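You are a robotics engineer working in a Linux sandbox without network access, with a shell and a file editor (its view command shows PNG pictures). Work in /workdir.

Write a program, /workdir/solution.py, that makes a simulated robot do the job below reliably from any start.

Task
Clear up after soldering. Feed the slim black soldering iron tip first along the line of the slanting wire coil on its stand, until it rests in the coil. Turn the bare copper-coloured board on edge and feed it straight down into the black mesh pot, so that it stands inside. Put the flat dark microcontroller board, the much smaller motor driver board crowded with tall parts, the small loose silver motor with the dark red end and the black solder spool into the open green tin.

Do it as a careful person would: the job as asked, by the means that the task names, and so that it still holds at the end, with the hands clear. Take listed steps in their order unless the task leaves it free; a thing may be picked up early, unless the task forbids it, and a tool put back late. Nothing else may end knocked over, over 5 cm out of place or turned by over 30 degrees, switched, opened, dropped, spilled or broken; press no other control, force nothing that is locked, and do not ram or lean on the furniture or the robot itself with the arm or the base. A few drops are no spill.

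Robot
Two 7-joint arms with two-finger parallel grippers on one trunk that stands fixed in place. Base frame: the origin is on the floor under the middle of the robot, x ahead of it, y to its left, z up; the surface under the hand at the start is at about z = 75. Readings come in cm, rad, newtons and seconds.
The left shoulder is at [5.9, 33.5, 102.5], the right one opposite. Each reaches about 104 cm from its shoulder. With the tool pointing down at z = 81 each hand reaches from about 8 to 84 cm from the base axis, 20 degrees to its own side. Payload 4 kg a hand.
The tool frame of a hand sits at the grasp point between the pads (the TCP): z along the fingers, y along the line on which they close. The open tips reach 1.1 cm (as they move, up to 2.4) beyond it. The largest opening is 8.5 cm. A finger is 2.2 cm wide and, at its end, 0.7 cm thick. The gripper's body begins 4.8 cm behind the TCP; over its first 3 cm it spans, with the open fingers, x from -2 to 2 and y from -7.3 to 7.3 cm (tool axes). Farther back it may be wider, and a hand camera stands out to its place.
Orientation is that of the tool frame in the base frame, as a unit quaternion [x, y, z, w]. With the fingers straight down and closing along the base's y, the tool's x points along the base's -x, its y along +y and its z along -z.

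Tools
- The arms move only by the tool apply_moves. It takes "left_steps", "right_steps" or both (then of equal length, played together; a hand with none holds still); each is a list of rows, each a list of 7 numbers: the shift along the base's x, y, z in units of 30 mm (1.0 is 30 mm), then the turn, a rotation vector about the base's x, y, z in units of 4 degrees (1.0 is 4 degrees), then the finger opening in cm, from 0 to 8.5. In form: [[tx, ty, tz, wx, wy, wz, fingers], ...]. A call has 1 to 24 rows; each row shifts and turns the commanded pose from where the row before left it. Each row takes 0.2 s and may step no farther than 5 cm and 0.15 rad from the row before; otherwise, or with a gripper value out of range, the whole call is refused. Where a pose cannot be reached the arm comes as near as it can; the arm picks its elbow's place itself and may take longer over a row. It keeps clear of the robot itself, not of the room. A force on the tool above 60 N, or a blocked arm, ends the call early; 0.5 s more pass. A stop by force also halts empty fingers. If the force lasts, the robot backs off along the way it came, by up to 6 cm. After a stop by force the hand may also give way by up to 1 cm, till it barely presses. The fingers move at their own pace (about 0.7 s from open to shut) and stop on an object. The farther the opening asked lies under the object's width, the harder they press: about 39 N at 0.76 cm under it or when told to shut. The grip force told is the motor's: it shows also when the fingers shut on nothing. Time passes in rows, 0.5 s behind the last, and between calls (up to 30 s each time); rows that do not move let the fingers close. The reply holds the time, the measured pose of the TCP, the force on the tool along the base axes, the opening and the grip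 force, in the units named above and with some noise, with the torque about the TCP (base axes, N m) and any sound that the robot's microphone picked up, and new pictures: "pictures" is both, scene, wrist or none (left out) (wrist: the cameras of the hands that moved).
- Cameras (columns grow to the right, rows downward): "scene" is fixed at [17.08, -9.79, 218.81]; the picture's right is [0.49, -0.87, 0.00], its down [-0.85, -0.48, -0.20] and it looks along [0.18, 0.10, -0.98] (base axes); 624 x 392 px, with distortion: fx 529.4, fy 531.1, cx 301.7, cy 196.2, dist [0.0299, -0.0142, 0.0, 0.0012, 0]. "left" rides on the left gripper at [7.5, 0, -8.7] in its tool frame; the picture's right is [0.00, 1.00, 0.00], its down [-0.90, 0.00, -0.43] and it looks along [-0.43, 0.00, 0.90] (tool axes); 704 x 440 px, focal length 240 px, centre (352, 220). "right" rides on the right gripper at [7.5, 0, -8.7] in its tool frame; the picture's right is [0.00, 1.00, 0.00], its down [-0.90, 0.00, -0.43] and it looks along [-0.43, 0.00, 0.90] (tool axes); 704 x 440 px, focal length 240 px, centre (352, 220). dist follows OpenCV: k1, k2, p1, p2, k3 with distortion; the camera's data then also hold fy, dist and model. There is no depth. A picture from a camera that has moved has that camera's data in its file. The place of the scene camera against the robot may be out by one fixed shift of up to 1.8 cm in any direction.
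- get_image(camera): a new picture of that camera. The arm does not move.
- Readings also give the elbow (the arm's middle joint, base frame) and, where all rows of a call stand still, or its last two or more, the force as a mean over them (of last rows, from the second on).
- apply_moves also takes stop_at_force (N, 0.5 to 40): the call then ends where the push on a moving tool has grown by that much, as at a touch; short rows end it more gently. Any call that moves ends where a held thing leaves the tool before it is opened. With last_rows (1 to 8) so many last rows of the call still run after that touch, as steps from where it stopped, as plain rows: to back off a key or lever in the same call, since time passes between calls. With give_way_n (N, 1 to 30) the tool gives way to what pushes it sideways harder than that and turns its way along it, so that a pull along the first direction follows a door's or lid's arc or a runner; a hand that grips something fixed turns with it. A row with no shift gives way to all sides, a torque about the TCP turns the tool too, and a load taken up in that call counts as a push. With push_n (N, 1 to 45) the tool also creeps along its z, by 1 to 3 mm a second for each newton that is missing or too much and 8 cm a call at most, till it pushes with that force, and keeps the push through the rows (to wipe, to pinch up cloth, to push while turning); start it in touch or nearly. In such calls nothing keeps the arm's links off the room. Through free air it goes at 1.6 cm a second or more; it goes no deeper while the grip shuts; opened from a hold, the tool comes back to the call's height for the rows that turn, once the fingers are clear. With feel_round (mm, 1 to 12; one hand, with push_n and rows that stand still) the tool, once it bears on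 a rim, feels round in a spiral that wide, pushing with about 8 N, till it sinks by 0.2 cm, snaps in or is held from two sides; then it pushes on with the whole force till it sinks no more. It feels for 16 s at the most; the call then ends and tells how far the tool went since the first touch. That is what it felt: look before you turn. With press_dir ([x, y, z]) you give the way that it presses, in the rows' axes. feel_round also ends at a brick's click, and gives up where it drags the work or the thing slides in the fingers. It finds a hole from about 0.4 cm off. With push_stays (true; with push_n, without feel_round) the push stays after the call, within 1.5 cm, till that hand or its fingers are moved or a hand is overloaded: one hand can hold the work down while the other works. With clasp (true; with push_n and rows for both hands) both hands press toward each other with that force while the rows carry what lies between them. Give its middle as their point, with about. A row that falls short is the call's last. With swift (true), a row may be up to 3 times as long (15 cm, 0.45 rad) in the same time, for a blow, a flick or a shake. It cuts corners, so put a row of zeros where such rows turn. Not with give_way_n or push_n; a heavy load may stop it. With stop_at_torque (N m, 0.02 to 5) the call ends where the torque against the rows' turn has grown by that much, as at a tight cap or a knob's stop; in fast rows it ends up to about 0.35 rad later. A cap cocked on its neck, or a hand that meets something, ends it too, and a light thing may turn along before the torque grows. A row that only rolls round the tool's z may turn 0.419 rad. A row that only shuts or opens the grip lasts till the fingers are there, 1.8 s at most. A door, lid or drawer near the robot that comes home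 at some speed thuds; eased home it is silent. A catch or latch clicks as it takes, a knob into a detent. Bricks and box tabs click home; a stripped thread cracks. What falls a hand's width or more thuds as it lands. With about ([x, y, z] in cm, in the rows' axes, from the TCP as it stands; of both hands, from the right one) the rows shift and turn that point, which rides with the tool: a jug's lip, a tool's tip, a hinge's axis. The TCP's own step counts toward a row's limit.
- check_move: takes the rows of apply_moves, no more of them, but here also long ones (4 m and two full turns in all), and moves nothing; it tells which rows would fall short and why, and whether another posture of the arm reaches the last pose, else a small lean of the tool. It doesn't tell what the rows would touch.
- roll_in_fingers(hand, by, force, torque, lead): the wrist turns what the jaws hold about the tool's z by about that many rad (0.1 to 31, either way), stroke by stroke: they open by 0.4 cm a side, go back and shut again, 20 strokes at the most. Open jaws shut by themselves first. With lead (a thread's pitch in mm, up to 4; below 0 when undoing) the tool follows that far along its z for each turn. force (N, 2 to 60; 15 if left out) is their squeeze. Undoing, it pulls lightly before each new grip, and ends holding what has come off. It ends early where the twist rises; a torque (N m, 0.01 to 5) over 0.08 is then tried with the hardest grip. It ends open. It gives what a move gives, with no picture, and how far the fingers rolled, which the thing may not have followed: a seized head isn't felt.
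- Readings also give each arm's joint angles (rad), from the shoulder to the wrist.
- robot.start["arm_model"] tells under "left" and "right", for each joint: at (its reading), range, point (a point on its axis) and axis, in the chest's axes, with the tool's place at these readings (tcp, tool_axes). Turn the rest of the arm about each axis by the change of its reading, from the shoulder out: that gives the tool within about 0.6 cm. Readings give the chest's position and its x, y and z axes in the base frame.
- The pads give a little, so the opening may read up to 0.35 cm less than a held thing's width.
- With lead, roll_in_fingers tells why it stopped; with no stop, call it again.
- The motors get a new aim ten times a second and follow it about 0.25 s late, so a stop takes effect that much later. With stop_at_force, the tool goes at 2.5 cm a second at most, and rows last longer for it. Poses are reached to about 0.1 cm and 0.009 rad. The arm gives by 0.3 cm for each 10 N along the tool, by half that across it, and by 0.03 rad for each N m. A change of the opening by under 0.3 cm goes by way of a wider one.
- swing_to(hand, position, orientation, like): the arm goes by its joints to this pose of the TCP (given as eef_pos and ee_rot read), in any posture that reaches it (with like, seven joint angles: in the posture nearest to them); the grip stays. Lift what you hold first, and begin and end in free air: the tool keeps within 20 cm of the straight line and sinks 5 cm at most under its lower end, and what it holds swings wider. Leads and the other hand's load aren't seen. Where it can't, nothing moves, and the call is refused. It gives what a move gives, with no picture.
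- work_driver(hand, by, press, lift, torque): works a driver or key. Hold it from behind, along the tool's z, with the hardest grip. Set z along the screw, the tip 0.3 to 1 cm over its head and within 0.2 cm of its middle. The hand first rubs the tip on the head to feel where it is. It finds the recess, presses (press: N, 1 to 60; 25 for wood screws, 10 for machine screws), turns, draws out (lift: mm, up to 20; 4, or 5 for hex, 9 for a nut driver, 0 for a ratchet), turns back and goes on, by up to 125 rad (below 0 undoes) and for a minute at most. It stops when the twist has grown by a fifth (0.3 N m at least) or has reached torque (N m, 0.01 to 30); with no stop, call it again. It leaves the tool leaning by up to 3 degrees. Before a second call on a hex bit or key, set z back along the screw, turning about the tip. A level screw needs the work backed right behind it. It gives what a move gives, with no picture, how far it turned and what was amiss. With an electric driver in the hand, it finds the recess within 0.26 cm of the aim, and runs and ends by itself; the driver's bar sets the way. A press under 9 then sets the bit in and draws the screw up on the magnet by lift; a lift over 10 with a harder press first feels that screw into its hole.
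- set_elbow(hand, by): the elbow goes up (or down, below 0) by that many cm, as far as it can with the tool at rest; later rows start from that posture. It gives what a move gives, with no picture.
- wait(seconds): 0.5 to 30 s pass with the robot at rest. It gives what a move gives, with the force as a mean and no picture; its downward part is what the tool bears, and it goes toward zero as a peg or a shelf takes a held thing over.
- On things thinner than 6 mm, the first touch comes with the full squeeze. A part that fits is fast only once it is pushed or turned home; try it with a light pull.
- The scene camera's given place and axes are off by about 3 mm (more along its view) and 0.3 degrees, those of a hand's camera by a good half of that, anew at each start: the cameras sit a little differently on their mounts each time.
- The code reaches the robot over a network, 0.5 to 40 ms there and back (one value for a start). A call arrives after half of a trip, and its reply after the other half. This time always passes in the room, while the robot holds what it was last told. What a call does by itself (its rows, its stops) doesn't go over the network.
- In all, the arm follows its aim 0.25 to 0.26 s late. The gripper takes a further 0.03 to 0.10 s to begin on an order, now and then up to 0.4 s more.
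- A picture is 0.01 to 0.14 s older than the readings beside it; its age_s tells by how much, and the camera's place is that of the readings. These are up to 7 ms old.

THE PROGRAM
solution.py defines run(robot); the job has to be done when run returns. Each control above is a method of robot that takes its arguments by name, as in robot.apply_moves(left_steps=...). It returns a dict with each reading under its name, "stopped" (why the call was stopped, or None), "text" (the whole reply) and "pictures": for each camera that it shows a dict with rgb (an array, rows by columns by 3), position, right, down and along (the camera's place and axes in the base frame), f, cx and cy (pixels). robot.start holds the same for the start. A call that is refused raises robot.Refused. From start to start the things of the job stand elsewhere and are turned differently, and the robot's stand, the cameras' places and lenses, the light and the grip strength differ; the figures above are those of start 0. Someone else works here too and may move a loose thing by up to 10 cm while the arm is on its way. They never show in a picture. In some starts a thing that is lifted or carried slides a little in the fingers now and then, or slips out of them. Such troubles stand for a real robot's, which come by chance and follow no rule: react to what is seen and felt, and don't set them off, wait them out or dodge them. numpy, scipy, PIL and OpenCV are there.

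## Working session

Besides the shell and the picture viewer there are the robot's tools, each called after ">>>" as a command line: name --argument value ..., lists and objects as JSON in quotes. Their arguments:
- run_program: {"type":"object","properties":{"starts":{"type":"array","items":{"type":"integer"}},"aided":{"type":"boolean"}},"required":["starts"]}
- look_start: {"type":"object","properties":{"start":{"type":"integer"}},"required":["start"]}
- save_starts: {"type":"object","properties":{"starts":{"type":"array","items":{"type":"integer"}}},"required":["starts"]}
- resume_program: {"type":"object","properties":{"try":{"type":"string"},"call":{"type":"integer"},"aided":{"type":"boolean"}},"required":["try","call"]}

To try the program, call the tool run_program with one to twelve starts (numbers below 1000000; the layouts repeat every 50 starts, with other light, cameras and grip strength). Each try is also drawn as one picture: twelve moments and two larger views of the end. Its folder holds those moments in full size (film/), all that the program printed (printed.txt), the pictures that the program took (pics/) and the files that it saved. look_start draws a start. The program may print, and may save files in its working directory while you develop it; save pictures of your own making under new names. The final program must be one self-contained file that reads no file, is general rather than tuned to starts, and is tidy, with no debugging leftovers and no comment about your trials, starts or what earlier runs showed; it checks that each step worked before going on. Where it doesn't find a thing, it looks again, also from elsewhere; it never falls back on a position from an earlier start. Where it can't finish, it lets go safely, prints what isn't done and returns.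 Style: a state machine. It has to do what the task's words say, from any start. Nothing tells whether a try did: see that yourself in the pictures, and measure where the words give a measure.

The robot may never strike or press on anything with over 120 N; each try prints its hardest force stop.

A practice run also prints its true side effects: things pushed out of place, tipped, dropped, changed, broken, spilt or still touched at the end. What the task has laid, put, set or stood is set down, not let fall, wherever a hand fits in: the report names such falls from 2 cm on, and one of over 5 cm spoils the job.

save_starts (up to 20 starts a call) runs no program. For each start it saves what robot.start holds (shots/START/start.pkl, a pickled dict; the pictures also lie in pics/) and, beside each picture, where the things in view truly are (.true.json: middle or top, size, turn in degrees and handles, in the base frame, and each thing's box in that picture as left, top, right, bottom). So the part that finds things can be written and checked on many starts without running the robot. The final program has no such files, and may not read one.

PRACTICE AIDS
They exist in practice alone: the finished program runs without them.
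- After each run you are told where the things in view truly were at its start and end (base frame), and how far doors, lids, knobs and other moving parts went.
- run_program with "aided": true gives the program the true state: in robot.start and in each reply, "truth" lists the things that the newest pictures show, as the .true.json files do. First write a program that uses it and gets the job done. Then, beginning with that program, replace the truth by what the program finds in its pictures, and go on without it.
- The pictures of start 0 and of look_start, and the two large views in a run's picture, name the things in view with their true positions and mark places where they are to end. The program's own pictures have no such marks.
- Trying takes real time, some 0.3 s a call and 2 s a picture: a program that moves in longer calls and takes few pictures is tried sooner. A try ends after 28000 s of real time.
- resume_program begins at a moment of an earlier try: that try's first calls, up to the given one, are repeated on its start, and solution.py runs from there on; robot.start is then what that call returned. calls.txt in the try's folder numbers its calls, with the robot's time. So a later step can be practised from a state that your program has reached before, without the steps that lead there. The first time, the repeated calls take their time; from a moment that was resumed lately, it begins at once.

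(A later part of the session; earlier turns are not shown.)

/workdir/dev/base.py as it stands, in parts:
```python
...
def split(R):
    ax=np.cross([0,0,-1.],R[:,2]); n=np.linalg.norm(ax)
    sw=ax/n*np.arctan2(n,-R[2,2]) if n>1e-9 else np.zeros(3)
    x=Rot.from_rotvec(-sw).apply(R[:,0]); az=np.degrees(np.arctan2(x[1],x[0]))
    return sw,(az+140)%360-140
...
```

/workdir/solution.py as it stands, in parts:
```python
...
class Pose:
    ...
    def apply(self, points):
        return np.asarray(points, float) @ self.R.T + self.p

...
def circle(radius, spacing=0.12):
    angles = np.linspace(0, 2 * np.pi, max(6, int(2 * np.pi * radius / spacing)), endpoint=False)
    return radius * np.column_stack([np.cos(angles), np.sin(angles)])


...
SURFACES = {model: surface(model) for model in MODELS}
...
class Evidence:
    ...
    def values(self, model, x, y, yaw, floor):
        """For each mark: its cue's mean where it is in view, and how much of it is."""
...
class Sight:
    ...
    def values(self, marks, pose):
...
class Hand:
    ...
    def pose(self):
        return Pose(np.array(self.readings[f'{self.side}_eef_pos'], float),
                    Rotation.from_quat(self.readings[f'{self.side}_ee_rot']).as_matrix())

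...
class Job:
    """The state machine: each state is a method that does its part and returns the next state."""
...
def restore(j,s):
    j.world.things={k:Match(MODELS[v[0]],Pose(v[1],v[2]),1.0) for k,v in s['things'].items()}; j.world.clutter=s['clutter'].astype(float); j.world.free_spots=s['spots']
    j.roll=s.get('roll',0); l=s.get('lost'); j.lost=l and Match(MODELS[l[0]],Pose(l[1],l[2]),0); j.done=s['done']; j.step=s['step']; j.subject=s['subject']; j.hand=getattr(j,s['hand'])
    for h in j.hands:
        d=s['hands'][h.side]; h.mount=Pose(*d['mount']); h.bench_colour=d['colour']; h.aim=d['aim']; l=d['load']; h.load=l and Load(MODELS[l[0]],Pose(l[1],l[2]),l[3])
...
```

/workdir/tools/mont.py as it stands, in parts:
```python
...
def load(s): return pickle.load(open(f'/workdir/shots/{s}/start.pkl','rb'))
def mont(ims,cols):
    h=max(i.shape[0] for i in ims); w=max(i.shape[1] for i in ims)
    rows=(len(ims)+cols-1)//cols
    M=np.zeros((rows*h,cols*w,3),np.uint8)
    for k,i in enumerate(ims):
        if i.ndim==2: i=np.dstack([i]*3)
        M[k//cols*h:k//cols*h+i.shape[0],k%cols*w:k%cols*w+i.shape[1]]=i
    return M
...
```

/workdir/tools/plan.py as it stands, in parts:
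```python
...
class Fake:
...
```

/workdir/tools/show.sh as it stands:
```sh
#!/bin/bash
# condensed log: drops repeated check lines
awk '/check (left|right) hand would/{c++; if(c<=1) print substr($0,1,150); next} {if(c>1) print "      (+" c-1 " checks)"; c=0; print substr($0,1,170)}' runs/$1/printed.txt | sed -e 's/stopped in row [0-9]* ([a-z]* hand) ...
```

```bash
cd /workdir; tools/show.sh 026_start5 | cut -c1-150 | sed -n 1,175p
```

```text
[0] survey survey/None t=0.0 cpu=0
   survey tin#0 0.86 seen 1.00 [56.13 18.04 75.  ] 165 err [0.23 0.04] -0.0
   survey pot#2 0.58 seen 1.00 [ 52.13 -27.61  75.  ] 1 err [0.43 0.09] -0.2
   survey stand#3 0.62 seen 1.00 [62.29 -7.88 75.  ] -88 err [0.29 0.12] 2.4
   survey board#1 0.92 seen 1.00 [ 43.89 -37.05  75.  ] 2 err [0.39 0.05] 0.3
   survey iron#4 0.44 seen 1.00 [43.95 -8.7  75.  ] 0 err [0.15 0.1 ] 0.2
   survey motor#7 0.70 seen 1.00 [47.17 39.57 75.  ] 67 err [ 0.17 -0.23] 2.7
   survey spool#8 0.81 seen 1.00 [53.92 36.73 75.  ] 4 err [ 0.12 -0.17] 0.1
   survey controller#5 0.46 seen 1.00 [43.99 -2.76 75.  ] 57 err [ 0.29 -0.06] 0.4
   survey driver#6 0.46 seen 1.00 [55.63  0.64 75.  ] -32 err [0.13 0.04] -3.4
   clutter 3756 spots 179
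   mount right [0.05 0.25 0.  ] [-0.18  0.05  0.03]
   mount left [-0.09  0.07 -0.03] [-0.04 -0.13  0.11]
[99] take_iron iron/iron t=140.4 cpu=130
   [108] spot r2.5 v3 stand#3 0.84 seen 0.99 [61.97 -7.97 75.  ] -90 err [-0.03  0.03] 0.0
   [111] spot r2.5 v1 iron#4 0.67 seen 0.96 [43.66 -9.01 75.  ] 3 err [-0.14 -0.21] 2.5
   [114] spot r2.5 v1 iron#4 0.59 seen 0.94 [43.7  -8.85 75.  ] 1 err [-0.1  -0.05] 1.4
   [121] fingers left -0.10 w1.19 g41.6 F[-0.8, 0.5, -0.3] p[42.69 -8.9  77.49] z[ 0.    0.01 -1.  ] az1
   [122] HELD iron off [ 0.1  -0.04  0.1 ] 0.0 w 1.19 z 78.1
[122] aim_iron iron/iron t=192.5 cpu=136
   [127] shift coil [0.07 0.28] 0.6
[127] feed_iron iron/iron t=202.3 cpu=136
   TRUTH iron stand [62.1, -7.9, 78.2] -> [62.1, -7.4, 78.2] -91.0 0
   [129] 210.2 left STOP p[62.5, -10.56, 85.1] F[-0.1, -0.7, 1.0] w1.19
   [131] 216.8 left STOP p[62.62, -8.34, 83.14] F[-0.7, 0.3, 0.1] w1.19
   [132] shift coil [-0.31 -0.71] 0.57
[132] leave_iron iron/iron t=216.8 cpu=137
   [133] fingers left 2.39 w2.45 g0.0 F[0.1, 0.5, -0.3] p[62.62 -8.34 83.13] z[-0.26 -0.77 -0.58] az83
   [138] spot r12 v1 stand#3 0.81 seen 0.97 [62.13 -7.32 75.  ] -89 err [0.03 0.08] 1.3
   [138] shift handle [-0.13 -0.12] 0.83
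[138] take_board board/board t=227.9 cpu=138
   [142] spot r2.5 v1 board#1 0.98 seen 0.97 [ 43.54 -37.1   75.  ] 2 err [0.04 0.  ] -0.1
   [145] spot r2.5 v1 board#1 0.99 seen 0.97 [ 43.51 -37.1   75.  ] 2 err [ 0.01 -0.  ] 0.0
   [151] 245.6 left STOP p[43.61, -37.44, 77.23] F[0.3, 0.0, -0.5] w5.72
   TRUTH copper perfboard [43.5, -37.1, 75.1] -> [42.9, -37.2, 75.1] -178.0 0
   [152] 247.1 left stopped in row 3 (left hand): the held thing left the tool;  p[43.54, -37.42, 77.64] F[0.9, 0.2, 2.4] w3.72
   [152] fingers left 3.70 w3.72 g0.3 F[0.9, 0.2, 2.4] p[ 43.54 -37.42  77.64] z[ 0.   -0.34 -0.94] az-88
   [153] fingers left 5.70 w5.72 g0.0 F[-0.1, 1.1, -0.9] p[ 43.55 -37.47  77.63] z[ 0.01 -0.34 -0.94] az-88
board: the fingers missed the board
[153] recover board/board t=248.6 cpu=139
[154] take_board board/board t=250.4 cpu=139
   [157] spot r2.5 v1 board#1 0.98 seen 0.97 [ 43.   -37.18  75.  ] 2 err [0.1  0.02] -0.1
   [160] spot r2.5 v1 board#1 0.99 seen 0.97 [ 42.92 -37.18  75.  ] 2 err [0.02 0.02] -0.1
   [165] 260.8 left STOP p[43.01, -37.68, 77.23] F[-1.1, 0.6, 0.8] w5.72
   TRUTH copper perfboard [42.9, -37.2, 75.1] -> [42.4, -37.3, 75.1] -178.0 0
   [166] 262.1 left stopped in row 3 (left hand): the held thing left the tool;  p[43.02, -37.67, 77.67] F[0.4, 0.7, 2.5] w3.73
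   [166] fingers left 3.70 w3.73 g0.4 F[0.4, 0.7, 2.5] p[ 43.02 -37.67  77.67] z[ 0.   -0.34 -0.94] az-88
   [167] fingers left 5.70 w5.72 g0.2 F[-0.1, 1.3, -0.5] p[ 43.02 -37.68  77.67] z[ 0.   -0.34 -0.94] az-88
board: the fingers missed the board
[167] recover board/board t=263.4 cpu=140
[168] take_board board/board t=265.4 cpu=140
   [171] spot r2.5 v1 board#1 0.97 seen 0.97 [ 42.51 -37.21  75.  ] 2 err [0.11 0.09] -0.5
   [174] spot r2.5 v1 board#1 0.96 seen 0.97 [ 42.44 -37.22  75.  ] 1 err [0.04 0.08] -0.6
   [178] 275.0 left STOP p[42.48, -37.56, 77.2] F[-0.6, 0.3, 1.1] w5.72
   [179] fingers left 3.70 w4.95 g41.7 F[1.8, 0.0, 3.5] p[ 42.53 -37.56  77.37] z[ 0.01 -0.34 -0.94] az-89
   [180] HELD board off [ 0.08 -0.04 -0.  ] -0.1 w 4.95 z 77.9
[180] hand_over board/board t=278.0 cpu=141
   [181] check right hand would fall short: row 1, 2 (row 1: the arm would meet the other arm; short by 6.6 cm and 0.209 rad; no clear posture reaches
      (+17 checks)
   [204] in_grip 0.84 moved [ 0.52  0.   -0.86] 19.4
   [205] HELD board off [-0.44  0.04  0.88] 19.6 w 4.95 z 82.3
   [210] HELD board off [-0.45  0.03  0.9 ] 5.7 w 4.95 z 82.6
   [210] fingers right 0.00 w0.23 g35.3 F[1.5, -2.8, -0.5] p[47.45 -9.75 83.64] z[-0.32  0.88 -0.36] az20
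   [211] HELD board off [ 0.06  0.42 -0.13] 0.8 w 0.16 z 82.7
   [211] fingers left 6.45 w6.53 g0.0 F[-0.5, -0.3, 0.0] p[45.51 -4.79 83.5 ] z[ 0.3  -0.81 -0.5 ] az-70
[212] feed_board board/board t=309.6 cpu=147
   [219] spot r2.5 v1 pot#2 0.63 seen 0.79 [ 51.86 -27.8   75.  ] 2 err [ 0.16 -0.1 ] 0.1
   [223] 334.0 right stopped in row 20 (right hand): the force on the tool change p[51.92, -28.19, 83.23] F[0.3, 1.0, 0.3] w0.16
   [224] fingers right 0.80 w0.81 g0.1 F[-0.3, 0.4, -0.8] p[ 51.92 -28.19  83.23] z[ 0.   -0.07 -1.  ] az-0
   TRUTH copper perfboard [51.9, -28.4, 78.7] -> [51.9, -29.2, 78.7] 180.0 82
[227] check_board board/board t=341.3 cpu=148
   [236] spot r2.5 v3 pot#2 0.59 seen 0.99 [ 51.87 -27.61  75.  ] 0 err [0.17 0.09] 0.1
   [236] lean 16.358145332949345
[236] take_part driver/driver t=350.1 cpu=157
   [239] spot r2.5 v1 None
   [239] spot r14 v1 driver#6 0.22 seen 0.94 [43.82  0.3  75.  ] -30 err [-11.68  -0.3 ] -1.0
   [256] spot r3 v2 driver#6 0.69 seen 0.99 [55.52  0.54 75.  ] -31 err [ 0.02 -0.06] -1.8
   [262] spot r2.5 v1 None
   [262] spot r14 v1 driver#6 0.21 seen 0.94 [43.72  0.44 75.  ] -32 err [-11.78  -0.16] -2.8
   [279] spot r3 v2 driver#6 0.69 seen 0.99 [55.55  0.52 75.  ] -31 err [ 0.05 -0.08] -1.7
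   [285] spot r2.5 v1 None
   [285] spot r14 v1 driver#6 0.15 seen 0.94 [ 4.419e+01 -3.000e-02  7.500e+01] 167 err [-11.31  -0.63] -163.9
   [302] spot r3 v2 driver#6 0.70 seen 0.99 [55.51  0.58 75.  ] -29 err [ 0.01 -0.02] -0.2
   [308] spot r2.5 v1 None
   [308] spot r14 v1 driver#6 0.19 seen 0.94 [44.03  0.18 75.  ] -32 err [-11.47  -0.42] -3.3
   [325] spot r3 v2 driver#6 0.70 seen 0.99 [55.54  0.55 75.  ] -31 err [ 0.04 -0.05] -1.6
   [331] spot r2.5 v1 None
   [331] spot r14 v1 driver#6 0.14 seen 0.94 [44.66  0.79 75.  ] 137 err [-10.84   0.19] 166.5
   [348] spot r3 v2 driver#6 0.66 seen 0.99 [55.54  0.55 75.  ] -31 err [ 0.04 -0.05] -2.0
driver: the driver does not stay put
[350] recover driver/driver t=573.9 cpu=204
[350] take_part driver/driver t=573.9 cpu=210
   [354] spot r2.5 v1 None
   [354] spot r14 v1 driver#6 0.20 seen 0.94 [43.96  0.22 75.  ] -28 err [-11.54  -0.38] 1.0
   [371] spot r3 v2 driver#6 0.72 seen 0.99 [55.5   0.58 75.  ] -30 err [ 0.   -0.02] -0.8
   [377] spot r2.5 v1 None
   [377] spot r14 v1 driver#6 0.20 seen 0.94 [43.93  0.21 75.  ] -28 err [-11.57  -0.39] 0.6
   [394] spot r3 v2 driver#6 0.71 seen 0.99 [55.52  0.55 75.  ] -30 err [ 0.02 -0.05] -0.9
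   [400] spot r2.5 v1 driver#6 0.18 seen 0.45 [54.08  2.1  75.  ] 137 err [-1.42  1.5 ] 165.8
   [400] spot r14 v1 driver#6 0.21 seen 0.94 [43.83  0.23 75.  ] -28 err [-11.67  -0.37] 1.2
   [417] spot r3 v2 driver#6 0.69 seen 0.99 [55.56  0.56 75.  ] -31 err [ 0.06 -0.04] -1.9
   [423] spot r2.5 v1 None
   [423] spot r14 v1 driver#6 0.15 seen 0.95 [44.09  0.86 75.  ] -5 err [-11.41   0.26] 23.5
   [440] spot r3 v2 driver#6 0.70 seen 0.99 [55.54  0.56 75.  ] -30 err [ 0.04 -0.04] -1.1
   [446] spot r2.5 v1 None
   [446] spot r14 v1 driver#6 0.14 seen 0.94 [44.67  0.78 75.  ] 136 err [-10.83   0.18] 165.0
   [463] spot r3 v2 driver#6 0.69 seen 0.99 [55.56  0.54 75.  ] -30 err [ 0.06 -0.06] -1.1
driver: the driver does not stay put
[465] recover driver/driver t=791.1 cpu=247
[465] take_part driver/driver t=791.1 cpu=253
   [469] spot r2.5 v1 driver#6 0.20 seen 0.59 [53.69  2.3  75.  ] 132 err [-1.81  1.7 ] 161.4
   [469] spot r14 v1 driver#6 0.15 seen 0.95 [44.09  0.85 75.  ] -5 err [-11.41   0.25] 23.7
   [486] spot r3 v2 driver#6 0.70 seen 0.99 [55.56  0.54 75.  ] -30 err [ 0.06 -0.06] -0.9
   [492] spot r2.5 v1 driver#6 0.17 seen 0.46 [54.13  2.11 75.  ] 137 err [-1.37  1.51] 166.2
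   [492] spot r14 v1 driver#6 0.14 seen 0.95 [44.69  0.77 75.  ] 137 err [-10.81   0.17] 165.5
   [509] spot r3 v2 driver#6 0.69 seen 0.99 [55.54  0.53 75.  ] -30 err [ 0.04 -0.07] -1.2
   [515] spot r2.5 v1 None
   [515] spot r14 v1 driver#6 0.14 seen 0.95 [44.3   1.09 75.  ] 140 err [-11.2    0.49] 168.6
   [532] spot r3 v2 driver#6 0.70 seen 0.99 [55.53  0.55 75.  ] -30 err [ 0.03 -0.05] -1.2
   [538] spot r2.5 v1 None
   [538] spot r14 v1 driver#6 0.15 seen 0.95 [44.19  0.69 75.  ] -6 err [-11.31   0.09] 22.5
   [555] spot r3 v2 driver#6 0.70 seen 0.99 [55.55  0.57 75.  ] -30 err [ 0.05 -0.03] -0.9
   [561] spot r2.5 v1 None
   [561] spot r14 v1 driver#6 0.14 seen 0.95 [44.71  0.77 75.  ] 139 err [-10.79   0.17] 167.9
   [578] spot r3 v2 driver#6 0.69 seen 0.99 [55.52  0.56 75.  ] -30 err [ 0.02 -0.04] -1.4
driver: the driver does not stay put
[580] recover driver/driver t=1004.2 cpu=289
[580] take_part driver/driver t=1004.2 cpu=294
   [584] spot r2.5 v1 None
   [584] spot r14 v1 driver#6 0.16 seen 0.94 [44.01  0.43 75.  ] 160 err [-11.49  -0.17] -171.0
   [601] spot r3 v2 driver#6 0.69 seen 0.99 [55.55  0.55 75.  ] -31 err [ 0.05 -0.05] -2.0
   [607] spot r2.5 v1 None
   [607] spot r14 v1 driver#6 0.14 seen 0.95 [44.07  1.15 75.  ] 135 err [-11.43   0.55] 164.4
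   [624] spot r3 v2 driver#6 0.71 seen 0.99 [55.54  0.56 75.  ] -30 err [ 0.04 -0.04] -0.5
   [630] spot r2.5 v1 None
   [630] spot r14 v1 driver#6 0.20 seen 0.94 [43.75  0.3  75.  ] -31 err [-11.75  -0.3 ] -1.9
   [647] spot r3 v2 driver#6 0.68 seen 0.99 [55.5   0.56 75.  ] -31 err [-0.   -0.04] -2.2
   [653] spot r2.5 v1 None
   [653] spot r14 v1 driver#6 0.15 seen 0.94 [44.    0.43 75.  ] 160 err [-11.5   -0.17] -170.9
   [670] spot r3 v2 driver#6 0.68 seen 0.99 [55.48  0.58 75.  ] -28 err [-0.02 -0.02] 0.5
   [676] spot r2.5 v1 None
   [676] spot r14 v1 driver#6 0.20 seen 0.94 [44.25  0.1  75.  ] -30 err [-11.25  -0.5 ] -0.8
   [693] spot r3 v2 driver#6 0.69 seen 0.99 [55.55  0.53 75.  ] -30 err [ 0.05 -0.07] -1.4
driver: the driver does not stay put
[695] recover driver/driver t=1218.8 cpu=333
[695] take_part driver/driver t=1218.8 cpu=339
   [699] spot r2.5 v1 None
   [699] spot r14 v1 driver#6 0.17 seen 0.94 [44.05  0.41 75.  ] 160 err [-11.45  -0.19] -171.2
   [716] spot r3 v2 driver#6 0.68 seen 0.99 [55.5   0.57 75.  ] -31 err [ 0.   -0.03] -2.0
   [722] spot r2.5 v1 None
   [722] spot r14 v1 driver#6 0.15 seen 0.94 [44.    0.44 75.  ] 160 err [-11.5   -0.16] -171.3
   [739] spot r3 v2 driver#6 0.69 seen 0.99 [55.54  0.54 75.  ] -31 err [ 0.04 -0.06] -1.6
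   [745] spot r2.5 v1 None
   [745] spot r14 v1 driver#6 0.17 seen 0.94 [44.29  0.14 75.  ] -28 err [-11.21  -0.46] 0.6
   [762] spot r3 v2 driver#6 0.70 seen 0.99 [55.54  0.55 75.  ] -30 err [ 0.04 -0.05] -1.0
   [768] spot r2.5 v1 None
   [768] spot r14 v1 driver#6 0.15 seen 0.95 [44.03  0.45 75.  ] 160 err [-11.47  -0.15] -170.6
   [785] spot r3 v2 driver#6 0.70 seen 0.99 [55.55  0.54 75.  ] -30 err [ 0.05 -0.06] -0.8
   [791] spot r2.5 v1 None
   [791] spot r14 v1 driver#6 0.15 seen 0.95 [43.71  0.52 75.  ] 163 err [-11.79  -0.08] -168.4
   [808] spot r3 v2 driver#6 0.70 seen 0.99 [55.53  0.55 75.  ] -30 err [ 0.03 -0.05] -1.4
driver: the driver does not stay put
[810] recover driver/driver t=1437.0 cpu=381
[810] take_part driver/driver t=1437.0 cpu=387
   [814] spot r2.5 v1 driver#6 0.19 seen 0.46 [54.11  2.16 75.  ] 136 err [-1.39  1.56] 165.4
   [814] spot r14 v1 driver#6 0.15 seen 0.95 [43.78  0.47 75.  ] 165 err [-11.72  -0.13] -166.4
   [831] spot r3 v2 driver#6 0.71 seen 0.99 [55.55  0.54 75.  ] -31 err [ 0.05 -0.06] -2.5
   [837] spot r2.5 v1 driver#6 0.22 seen 0.57 [53.72  2.28 75.  ] 129 err [-1.78  1.68] 157.7
   [837] spot r14 v1 driver#6 0.22 seen 0.58 [53.69  2.31 75.  ] 129 err [-1.81  1.71] 157.8
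   [854] spot r3 v2 driver#6 0.71 seen 0.99 [55.53  0.55 75.  ] -30 err [ 0.03 -0.05] -0.7
   [860] spot r2.5 v1 None
   [860] spot r14 v1 driver#6 0.13 seen 0.95 [44.08  1.18 75.  ] 134 err [-11.42   0.58] 162.9
   [877] spot r3 v2 driver#6 0.69 seen 0.99 [55.54  0.55 75.  ] -30 err [ 0.04 -0.05] -0.8
   [883] spot r2.5 v1 None
   [883] spot r14 v1 driver#6 0.14 seen 0.95 [44.26  0.64 75.  ] -6 err [-11.24   0.04] 23.2
```

```bash
cd /workdir; cat tools/mont.py; cat > tools/pp.py <<'E'
# python3 -m tools.pp RUN:n RUN:n ... : pictures of the log, by call number
import sys,glob,pickle,cv2,numpy as np
from tools.mont import mont,save
def entry(run,n):
    for f in sorted(glob.glob(f'/workdir/runs/{run}/log*.pkl')):
        L=pickle.load(open(f,'rb'))
        if L and L[-1]['n']>=n:
            s=[x for x in L if x['n']>=n][0]; s['pic']['rgb']=cv2.imdecode(s['pic']['png'],1); return s
if __name__=='__main__':
    ims=[]
    for a in sys.argv[1:]:
        r,ns=a.split(':')
        for n in ns.split(','):
            s=entry(r,int(n)); im=(np.clip(s['pic']['rgb']/255.,0,1)**0.6*255).astype(np.uint8)[:,:,::-1].copy(); cv2.putText(im,f"{r} {s['n']} {s['tag']}",(4,14),0,0.5,(0,255,255)); ims.append(im)
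    while len(ims)%2: ims.append(ims[0]*0)
    cv2.imwrite('/workdir/v/pp.png',np.vstack([np.hstack(ims[i:i+2]) for i in range(0,len(ims),2)]))
E
python3 -m tools.pp 026_start1:244,247,129 026_start3:408,136,181
```

```text
import sys,pickle,cv2,numpy as np
def load(s): return pickle.load(open(f'/workdir/shots/{s}/start.pkl','rb'))
def mont(ims,cols):
    h=max(i.shape[0] for i in ims); w=max(i.shape[1] for i in ims)
    rows=(len(ims)+cols-1)//cols
    M=np.zeros((rows*h,cols*w,3),np.uint8)
    for k,i in enumerate(ims):
        if i.ndim==2: i=np.dstack([i]*3)
        M[k//cols*h:k//cols*h+i.shape[0],k%cols*w:k%cols*w+i.shape[1]]=i
    return M
def save(n,rgb): cv2.imwrite(n,np.ascontiguousarray(rgb[...,::-1]))
if __name__=='__main__':
    ims=[]
    for s in sys.argv[2:]:
        d=load(int(s))
        for c in ['scene','right','left']:
            im=d['pictures'][c]['rgb'].copy(); cv2.putText(im,f'{s} {c}',(5,15),0,0.5,(255,255,0)); ims.append(im)
    save(sys.argv[1],mont(ims,3))
```

View /workdir/v/pp.png

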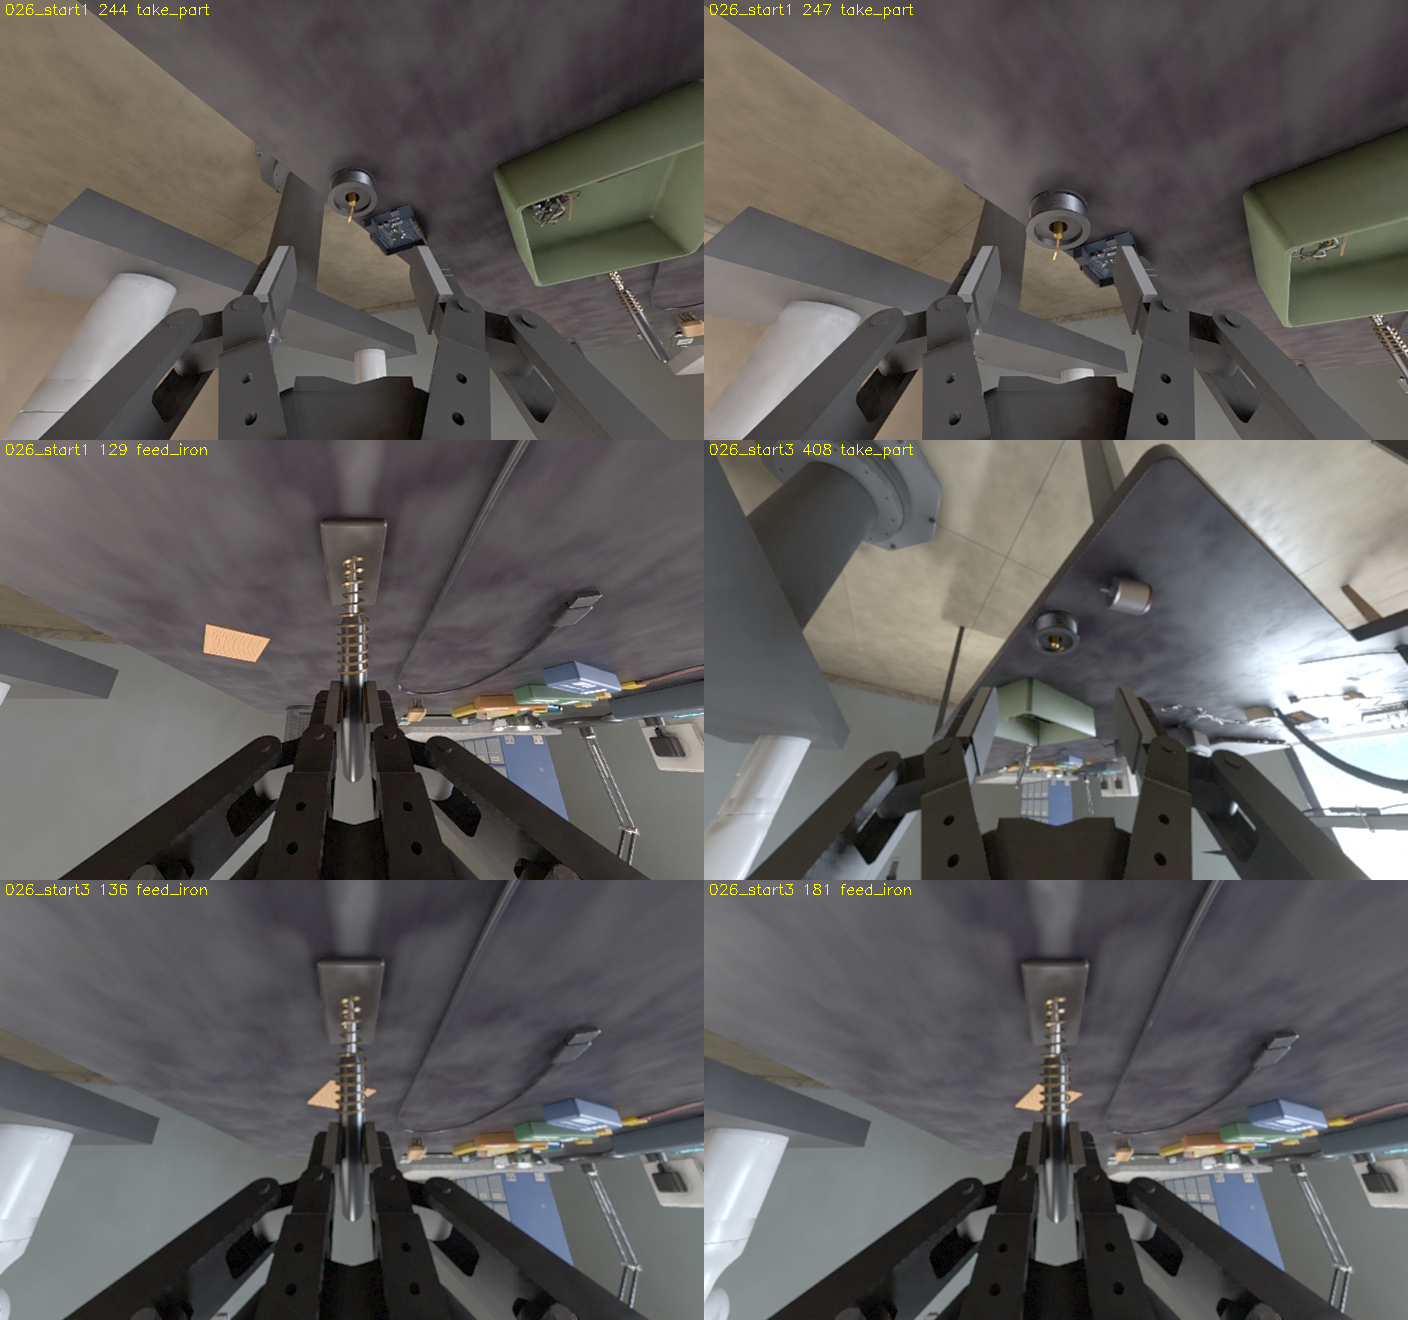

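```bash
cd /workdir; cat tools/plan.py | head -70; tools/show.sh 026_start5 | grep -v "spot r" | cut -c1-150 | sed -n 85,175p
```

```text
# offline dry run of the planner on true layouts
from tools.eye import *
from tools.lay2 import layout
class Fake:
    class Refused(Exception): pass
    start={'left_eef_pos':[40,42,106],'right_eef_pos':[40,-42,106],'left_ee_rot':[1,0,0,0],'right_ee_rot':[1,0,0,0],'left_grip_width':3,'right_grip_width':3}
    def check_move(s,**k): return {}
def put(h,p): h.readings[h.side+'_eef_pos']=p.p; h.readings[h.side+'_ee_rot']=Rotation.from_matrix(p.R).as_quat()
def desc(h,g,m): t=m.pose@g.tool; return f'{h.side[0]} az{h.azimuth(t):.0f} lean{np.degrees(np.arccos(-t.R[2,2])):.0f} w{g.width} o{g.opening:.1f}'
def dry(s):
    T=layout(s); J=Job(Fake()); W=J.world; t0=time.time()
    if 'pen pot' not in T and 'pen pot_top' in T: T['pen pot']=dict(centre=T['pen pot_top']['top'],yaw=0)
    if any(v not in T for v in TR.values()): return
    for n in TR: W.things[n]=Match(models_of(n)[0],standing(*tpose(T,n)),1)
    dx,dy=W.things['iron'].pose.p[:2]-(38.8,-8.8)
    W.clutter=np.vstack([segment((53.3,53.3,98),(63.9,58.5,98),0.7),segment((63.9,58.5,95),(80,58,92),0.7),segment((72,10,81),(76,27,81),.7),segment((72,10,78),(76,27,78),.7),segment((67,-38,78),(68,-52,78),.7)])+(dx,dy,0)
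    among=cv2.convexHull(np.array([m.pose.p[:2] for m in W.things.values()],np.float32))
    W.free_spots=np.array([q for q in itertools.product(np.arange(36.0,57+dx,2),np.arange(-30.0,45,2)) if cv2.pointPolygonTest(among,q,True)>1.0])
    o=f'{s}: '
    for _ in range(20):
        try: st=J.choose().__name__
        except Trouble as e: o+=f'TROUBLE {J.step} {e}; '; J.setbacks[J.step]+=1; continue
        n=J.subject
        if st=='final_check': break
        m=W.things[n]
        if st=='move_aside':
            J.set_aside.add(n); w=J.aside_way(n,J.hands)
            if not w: o+=f'NOASIDE {n}; '; continue
            W.things[n]=Match(m.model,w[2],1); o+=f'ASIDE {n} {w[0].side[0]} {w[2].p[:2]}; '; continue
        c,(h,g)=J.best_way(n,[J.hand]); o+=f'{n[:3]} {c:.1f} {desc(h,g,m)}'; J.done.add(n)
        if n=='iron': W.things[n]=W.seated_iron()
        elif n=='board': del W.things[n]
        else:
            pl=W.tin_place(h,load_of(m,g)); W.things[n]=Match(m.model,pl[1],1); o+=' @%.1f,%.1f'%tuple(W.things['tin'].pose.local(pl[1].p)[:2])
        o+='; '
    print(o,f'{time.time()-t0:.0f}s',flush=True)
if __name__=='__main__':
    for s in sys.argv[1:]: dry(int(s))
[1155] recover driver/driver t=2096.3 cpu=518
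[1155] take_part driver/driver t=2096.3 cpu=525
driver: the driver does not stay put
[1270] recover driver/driver t=2315.6 cpu=567
[1270] move_aside controller/controller t=2315.6 cpu=575
   [1285] fingers left 4.30 w5.54 g41.7 F[0.3, -0.3, 2.1] p[43.45 -2.49 77.24] z[ 0. -0. -1.] az-34
   [1286] HELD controller off [ 0.07 -0.03  0.08] 0.0 w 5.54 z 81.3
   [1293] 2352.7 left STOP p[45.77, -3.88, 77.25] F[0.0, -0.1, 0.5] w5.54
   [1294] fingers left 6.14 w6.14 g0.1 F[0.1, -0.9, -0.2] p[45.77 -3.88 77.24] z[ 0. -0. -1.] az-30
controller: no grasp has room
[1298] recover controller/controller t=2357.5 cpu=585
[1299] move_aside controller/controller t=2368.3 cpu=593
   [1311] fingers left 4.30 w5.56 g41.6 F[1.3, -0.6, 2.5] p[45.87 -3.78 77.22] z[-0.01  0.   -1.  ] az-30
   [1312] HELD controller off [ 0.15  0.06 -0.04] 1.8 w 5.56 z 81.3
   [1316] 2397.3 left STOP p[45.83, -3.84, 77.19] F[-0.5, 0.3, 0.5] w5.56
   [1317] fingers left 6.16 w6.1 g0.0 F[0.9, 0.0, -0.4] p[45.76 -3.84 77.19] z[-0.01 -0.   -1.  ] az-30
controller: no grasp has room
[1321] recover controller/controller t=2402.1 cpu=604
[1322] move_aside controller/controller t=2412.5 cpu=611
   [1336] fingers left 4.30 w5.58 g42.3 F[-0.3, -0.1, 1.8] p[45.82 -3.86 77.17] z[ 0.  0. -1.] az-30
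   [1337] HELD controller off [ 0.05 -0.05 -0.04] 1.0 w 5.58 z 81.3
   [1343] 2444.5 left STOP p[45.67, -3.89, 77.17] F[0.4, -0.1, 1.4] w5.58
   [1344] fingers left 6.18 w6.24 g0.1 F[-0.6, 0.3, -0.1] p[45.67 -3.89 77.18] z[ 0.  0. -1.] az-30
controller: no grasp has room
[1348] recover controller/controller t=2449.5 cpu=622
[1349] move_aside controller/controller t=2460.4 cpu=630
   [1364] fingers left 4.30 w5.55 g42.0 F[-0.4, -0.6, 1.4] p[45.64 -3.6  77.2 ] z[ 0.  0. -1.] az-30
   [1365] HELD controller off [0.06 0.02 6.13] -0.1 w 4.33 z 81.1
   [1365] 2486.6 left stopped in row 10 (left hand): the held thing left the tool; p[45.6, -3.57, 83.33] F[0.5, 0.3, 0.4] w4.33
controller: the controller left the fingers
[1365] recover controller/controller t=2486.6 cpu=631
[1366] find_lost controller/controller t=2488.5 cpu=631
[1379] move_aside controller/controller t=2500.8 cpu=642
   [1391] fingers left 4.30 w5.56 g41.3 F[-0.4, -0.7, 1.7] p[45.76 -3.62 77.19] z[-0.   -0.01 -1.  ] az-28
   [1392] HELD controller off [-0.    0.05 -0.01] 0.4 w 5.56 z 81.3
   [1396] 2533.2 left STOP p[45.82, -3.84, 77.24] F[-0.2, 0.2, -1.1] w5.56
   [1397] fingers left 6.16 w6.11 g0.0 F[0.0, 0.5, -0.5] p[45.82 -3.84 77.24] z[ 0.01 -0.01 -1.  ] az-30
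controller: no grasp has room
[1401] recover controller/controller t=2538.1 cpu=652
[1402] move_aside controller/controller t=2547.7 cpu=659
   [1413] fingers left 4.30 w5.53 g42.0 F[0.8, 0.3, 2.0] p[45.93 -3.76 77.31] z[ 0. -0. -1.] az-30
   [1414] HELD controller off [0.07 0.04 0.04] -0.2 w 5.53 z 81.1
   [1419] 2575.4 left STOP p[45.88, -3.93, 77.29] F[0.5, -1.0, -0.6] w5.53
   [1420] fingers left 6.13 w6.17 g0.2 F[0.5, 0.0, 0.8] p[45.8  -3.87 77.29] z[-0. -0. -1.] az-30
controller: no grasp has room
[1424] recover controller/controller t=2580.5 cpu=668
[1425] move_aside controller/controller t=2590.5 cpu=676
   [1437] fingers left 4.30 w5.54 g42.1 F[0.7, 0.4, 2.8] p[45.77 -3.73 77.19] z[-0.   -0.01 -1.  ] az-29
   [1438] HELD controller off [ 0.07 -0.01  0.3 ] 1.3 w 5.49 z 81.2
   [1442] 2617.8 left STOP p[45.77, -3.79, 77.61] F[-0.5, 0.3, 0.8] w5.49
   [1443] fingers left 6.09 w6.06 g0.0 F[0.7, -1.1, -0.4] p[45.77 -3.79 77.6 ] z[-0.   -0.02 -1.  ] az-30
controller: no grasp has room
[1447] recover controller/controller t=2622.7 cpu=685
[1448] move_aside controller/controller t=2632.2 cpu=692
   [1461] fingers left 4.30 w5.56 g41.7 F[-0.7, -0.1, 2.5] p[45.86 -3.75 77.19] z[-0.  0. -1.] az-31
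   [1462] HELD controller off [0.04 0.04 0.04] 0.8 w 5.56 z 81.2
   [1468] 2663.4 left STOP p[45.76, -3.93, 77.2] F[0.3, 0.1, 0.9] w5.56
   [1469] fingers left 6.16 w6.2 g0.1 F[-0.7, -0.4, -0.4] p[45.75 -3.93 77.2 ] z[-0. -0. -1.] az-30
controller: no grasp has room
[1473] recover controller/controller t=2668.2 cpu=702
[1474] move_aside controller/controller t=2678.4 cpu=710
   [1486] fingers left 4.30 w5.59 g42.1 F[-0.5, -0.8, 0.8] p[45.77 -3.86 77.06] z[-0. -0. -1.] az-30
   [1487] HELD controller off [ 0.02  0.04 -0.06] 0.0 w 5.59 z 81.2
   [1491] 2706.5 left STOP p[45.65, -3.8, 77.05] F[0.3, 0.9, 0.8] w5.59
   [1492] fingers left 6.19 w6.2 g0.0 F[-0.8, -0.3, 0.3] p[45.65 -3.8  77.06] z[-0. -0. -1.] az-30
controller: no grasp has room
[1496] recover controller/controller t=2711.3 cpu=719
[1497] move_aside motor/motor t=2721.5 cpu=726
   [1508] fingers left 1.10 w2.2 g41.9 F[0.1, 0.2, 0.1] p[46.46 41.15 78.55] z[ 0.2  -0.47 -0.86] az-29
   [1509] HELD motor off [-1.22 -1.47  6.1 ] 90.0 w 1.07 z 81.3
   [1509] 2744.8 left stopped in row 11 (left hand): the held thing left the tool; p[45.05, 44.59, 84.85] F[0.5, 0.2, -0.2] w1.07
motor: the motor left the fingers
[1509] recover motor/motor t=2744.8 cpu=727
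[1510] find_lost motor/motor t=2746.7 cpu=727
   [1600] check left hand would fall short: row 6, 7 (row 6: joint 1 at its end (1 is at the shoulder); short by 15.9 cm and 0.0 rad; another posture 
      (+18 checks)
motor: no clear way for the left hand
[1625] recover motor/motor t=2844.2 cpu=742
motor: no clear way for the left hand
[1625] recover motor/motor t=2844.2 cpu=743
motor: no clear way for the left hand
[1625] recover motor/motor t=2844.2 cpu=744
motor: no clear way for the left hand
[1625] recover motor/motor t=2844.2 cpu=745
motor: no clear way for the left hand
[1625] recover motor/motor t=2844.2 cpu=746
motor: no clear way for the left hand
[1625] recover motor/motor t=2844.2 cpu=747
motor: no clear way for the left hand
[1625] recover motor/motor t=2844.2 cpu=748
motor: no clear way for the left hand
```

View /workdir/runs/026_start5/film.png

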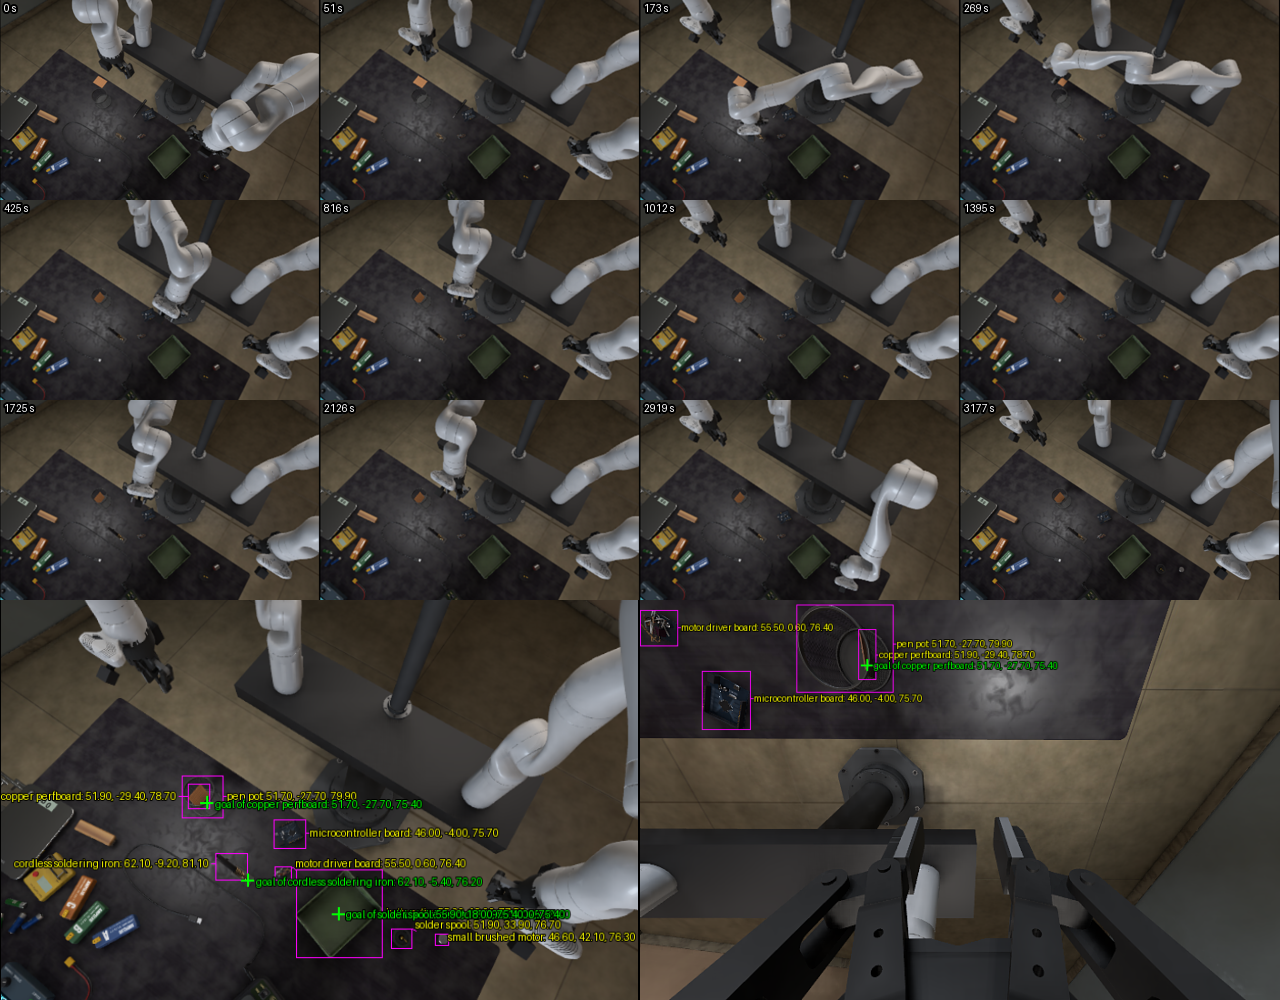

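```bash
cd /workdir; cat > tools/snap.py <<'E'
from tools.eye import *
import solution as S
from tools.plan import Fake,put,desc
def snap(run,call):
    sn=pickle.load(open(f'runs/{run}/snaps.pkl','rb')); k=max(c for c in sn if c<=call); j=S.Job(Fake()); S.restore(j,sn[k][1]); return j
def topview(j,extra=None):
    im=np.full((900,700,3),30,np.uint8); px=lambda p:(int(350-p[1]*5),int(900-(p[0]-20)*5*2)) 
    px=lambda p:(int(350-p[1]*5.4),int(500-(p[0]-20)*5.4))
    im=im[:500]
    c=j.world.clutter
    for p in c[np.argsort(c[:,2])]: cv2.circle(im,px(p),1,[int(v) for v in cv2.applyColorMap(np.uint8([[np.clip((p[2]-75)*10,0,255)]]),cv2.COLORMAP_JET)[0,0]],-1)
    for m in j.world.things.values():
        for p in m.pose.apply(S.SURFACES[m.model]): cv2.circle(im,px(p),0,(255,255,255),-1)
    for p in j.world.free_spots: cv2.circle(im,px(p),0,(0,160,0),-1)
    return im
if __name__=='__main__':
    ims=[topview(snap(*[a.split(':')[0],int(a.split(':')[1])])) for a in sys.argv[1:]]
    cv2.imwrite('v/top.png',mont(ims,2))
E
python3 -m tools.snap 026_start1:182 026_start5:236 026_start3:351 026_start4:218
```

```text
(no output)
```

View /workdir/v/top.png

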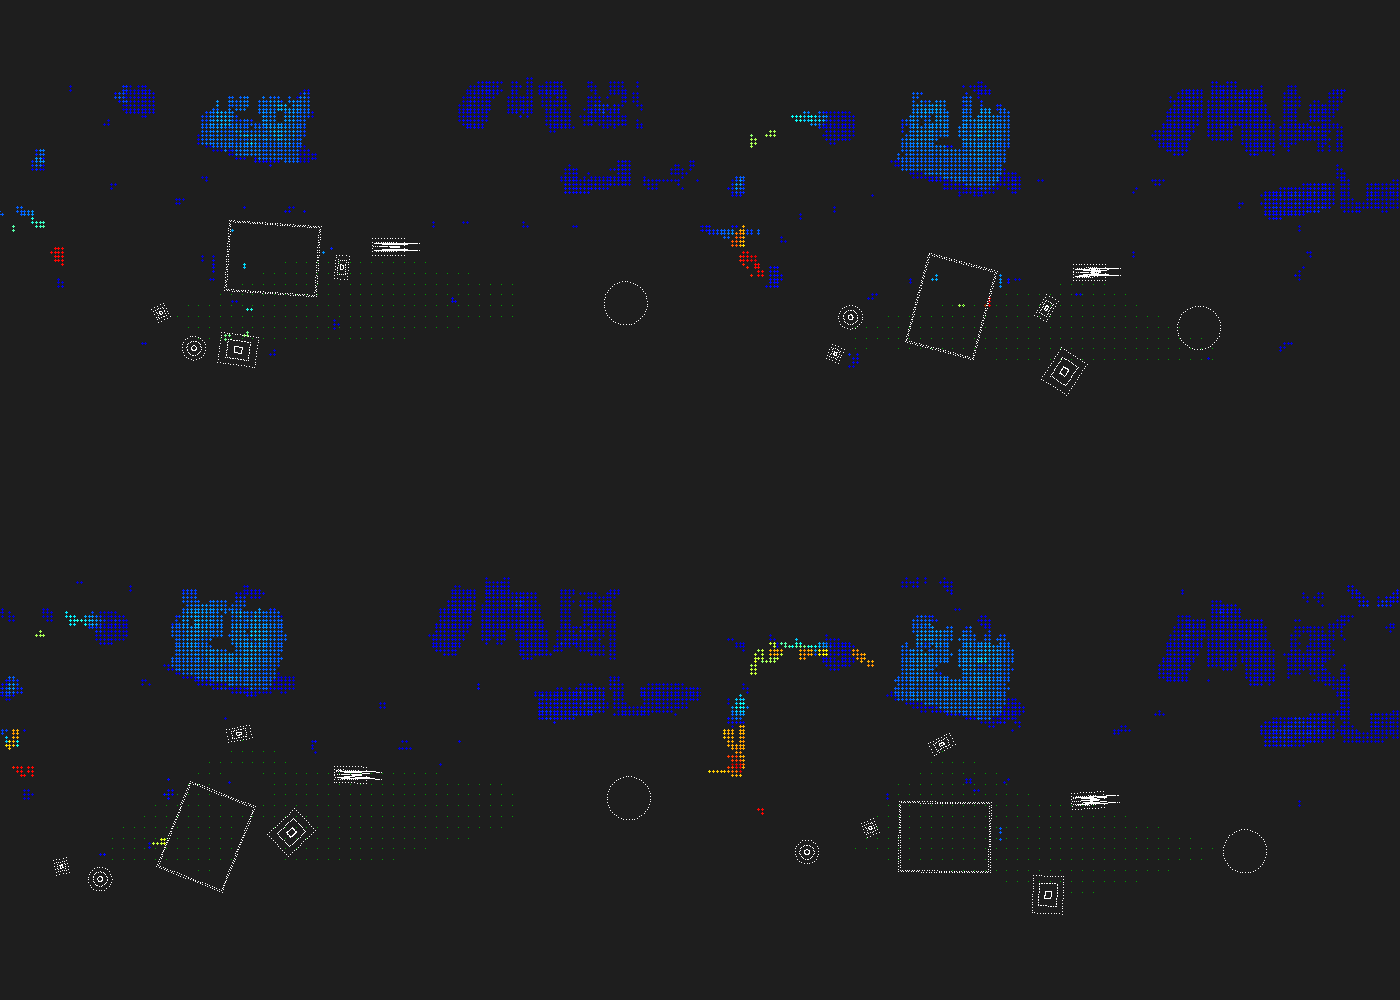

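```bash
cd /workdir; head -5 runs/026_start5/calls.txt | cut -c1-250; python3 - <<'E'
import pickle,glob,numpy as np
np.set_printoptions(precision=1,suppress=True)
last=None
for f in sorted(glob.glob('runs/026_start5/log*.pkl')):
    for s in pickle.load(open(f,'rb')):
        t=s['truth'].get('anticlockwise propeller'); k=t and t['yaw']
        if s['cam']=='left' and (s['tool'][0][1]>42 and s['n']>1400) or k!=last: print(s['n'],s['tag'],s['tool'][0],s['tool'][1][:,2],t and (t['centre'],t['yaw'],t['size']))
        last=k
E
tools/show.sh 026_start5 | sed -n '/^\[1497\]/,/^\[1625\]/p' | cut -c1-140
```

```text
1 6.1 s apply_moves
2 8.8 s apply_moves
3 14.7 s apply_moves
4 17.4 s apply_moves
5 17.5 s check_move
7 survey [ 39.5  49.2 106.1] [ 0.2  0.  -1. ] ([68.9, 58.5, 98.0], -90.0, [10.9, 20.2, 2.6])
1500 move_aside [44.5 45.6 87. ] [ 0.2 -0.5 -0.9] ([68.9, 58.5, 98.0], -90.0, [10.9, 20.2, 2.6])
1503 move_aside [45.3 43.2 82.3] [ 0.2 -0.5 -0.9] ([68.9, 58.5, 98.0], -90.0, [10.9, 20.2, 2.6])
1515 find_lost [ 38.6  49.9 105.9] [ 0.2 -0.  -1. ] ([68.9, 58.5, 98.0], -90.0, [10.9, 20.2, 2.6])
1520 find_lost [42.7 44.8 87. ] [ 0. -0. -1.] ([68.9, 58.5, 98.0], -90.0, [10.9, 20.2, 2.6])
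1526 find_lost [ 39.5  49.  105.8] [ 0.2  0.  -1. ] ([68.9, 58.5, 98.0], -90.0, [10.9, 20.2, 2.6])
1544 find_lost [ 51.   43.4 105.7] [ 0.2  0.  -1. ] ([68.9, 58.5, 98.0], -90.0, [10.9, 20.2, 2.6])
1546 find_lost [ 50.7  52.9 105.7] [ 0.2 -0.  -1. ] ([68.9, 58.5, 98.0], -90.0, [10.9, 20.2, 2.6])
1548 find_lost [ 60.3  49.1 108.2] [ 0.4 -0.  -0.9] ([68.9, 58.5, 98.0], -90.0, [10.9, 20.2, 2.6])
1596 find_lost [42.9 44.1 87. ] [ 0.  0. -1.] ([68.9, 58.5, 98.0], -90.0, [10.9, 20.2, 2.6])
1622 find_lost [63.6 69.7 90.5] [ 0.7 -0.1 -0.7] ([68.9, 58.5, 98.0], -90.0, [10.9, 20.2, 2.6])
1625 find_lost [74.3 61.7 97.4] [ 0.2  0.1 -1. ] ([68.9, 58.5, 98.0], -120.0, [10.9, 20.2, 2.6])
1629 move_aside [53.7 36.6 87.7] [ 0.  0. -1.] ([68.9, 58.5, 98.0], 155.0, [10.9, 20.2, 2.6])
1743 find_lost [ 42.8  42.6 105.9] [ 0.2  0.  -1. ] ([68.9, 58.5, 98.0], 155.0, [10.9, 20.2, 2.6])
[1497] move_aside motor/motor t=2721.5 cpu=726
   [1500] spot r2.5 v1 motor#7 0.73 seen 0.97 [46.98 39.92 75.  ] 66 err [-0.02  0.12] 1.5
   [1503] spot r2.5 v1 motor#7 0.80 seen 0.97 [47.02 39.86 75.  ] 65 err [0.02 0.06] 1.5
   [1508] fingers left 1.10 w2.2 g41.9 F[0.1, 0.2, 0.1] p[46.46 41.15 78.55] z[ 0.2  -0.47 -0.86] az-29
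   [1509] HELD motor off [-1.22 -1.47  6.1 ] 90.0 w 1.07 z 81.3
   [1509] 2744.8 left stopped in row 11 (left hand): the held thing left the tool; p[45.05, 44.59, 84.85] F[0.5, 0.2, -0.2] w1.07
motor: the motor left the fingers
[1509] recover motor/motor t=2744.8 cpu=727
[1510] find_lost motor/motor t=2746.7 cpu=727
   [1523] spot r3 v2 motor#7 0.30 seen 0.99 [47.41 42.24 75.  ] 100 err [0.81 0.14] 66.5
   [1599] spot r3 v2 motor#7 0.27 seen 0.99 [47.77 41.92 75.  ] 80 err [ 1.17 -0.18] 47.3
   [1600] check left hand would fall short: row 6, 7 (row 6: joint 1 at its end (1 is at the shoulder); short by 15.9 cm and 0.0 rad; anothe
      (+18 checks)
   [1625] spot r3 v2 motor#7 0.28 seen 0.98 [82.57 68.26 75.  ] -35 err [35.97 26.16] -68.4
motor: no clear way for the left hand
[1625] recover motor/motor t=2844.2 cpu=742
```

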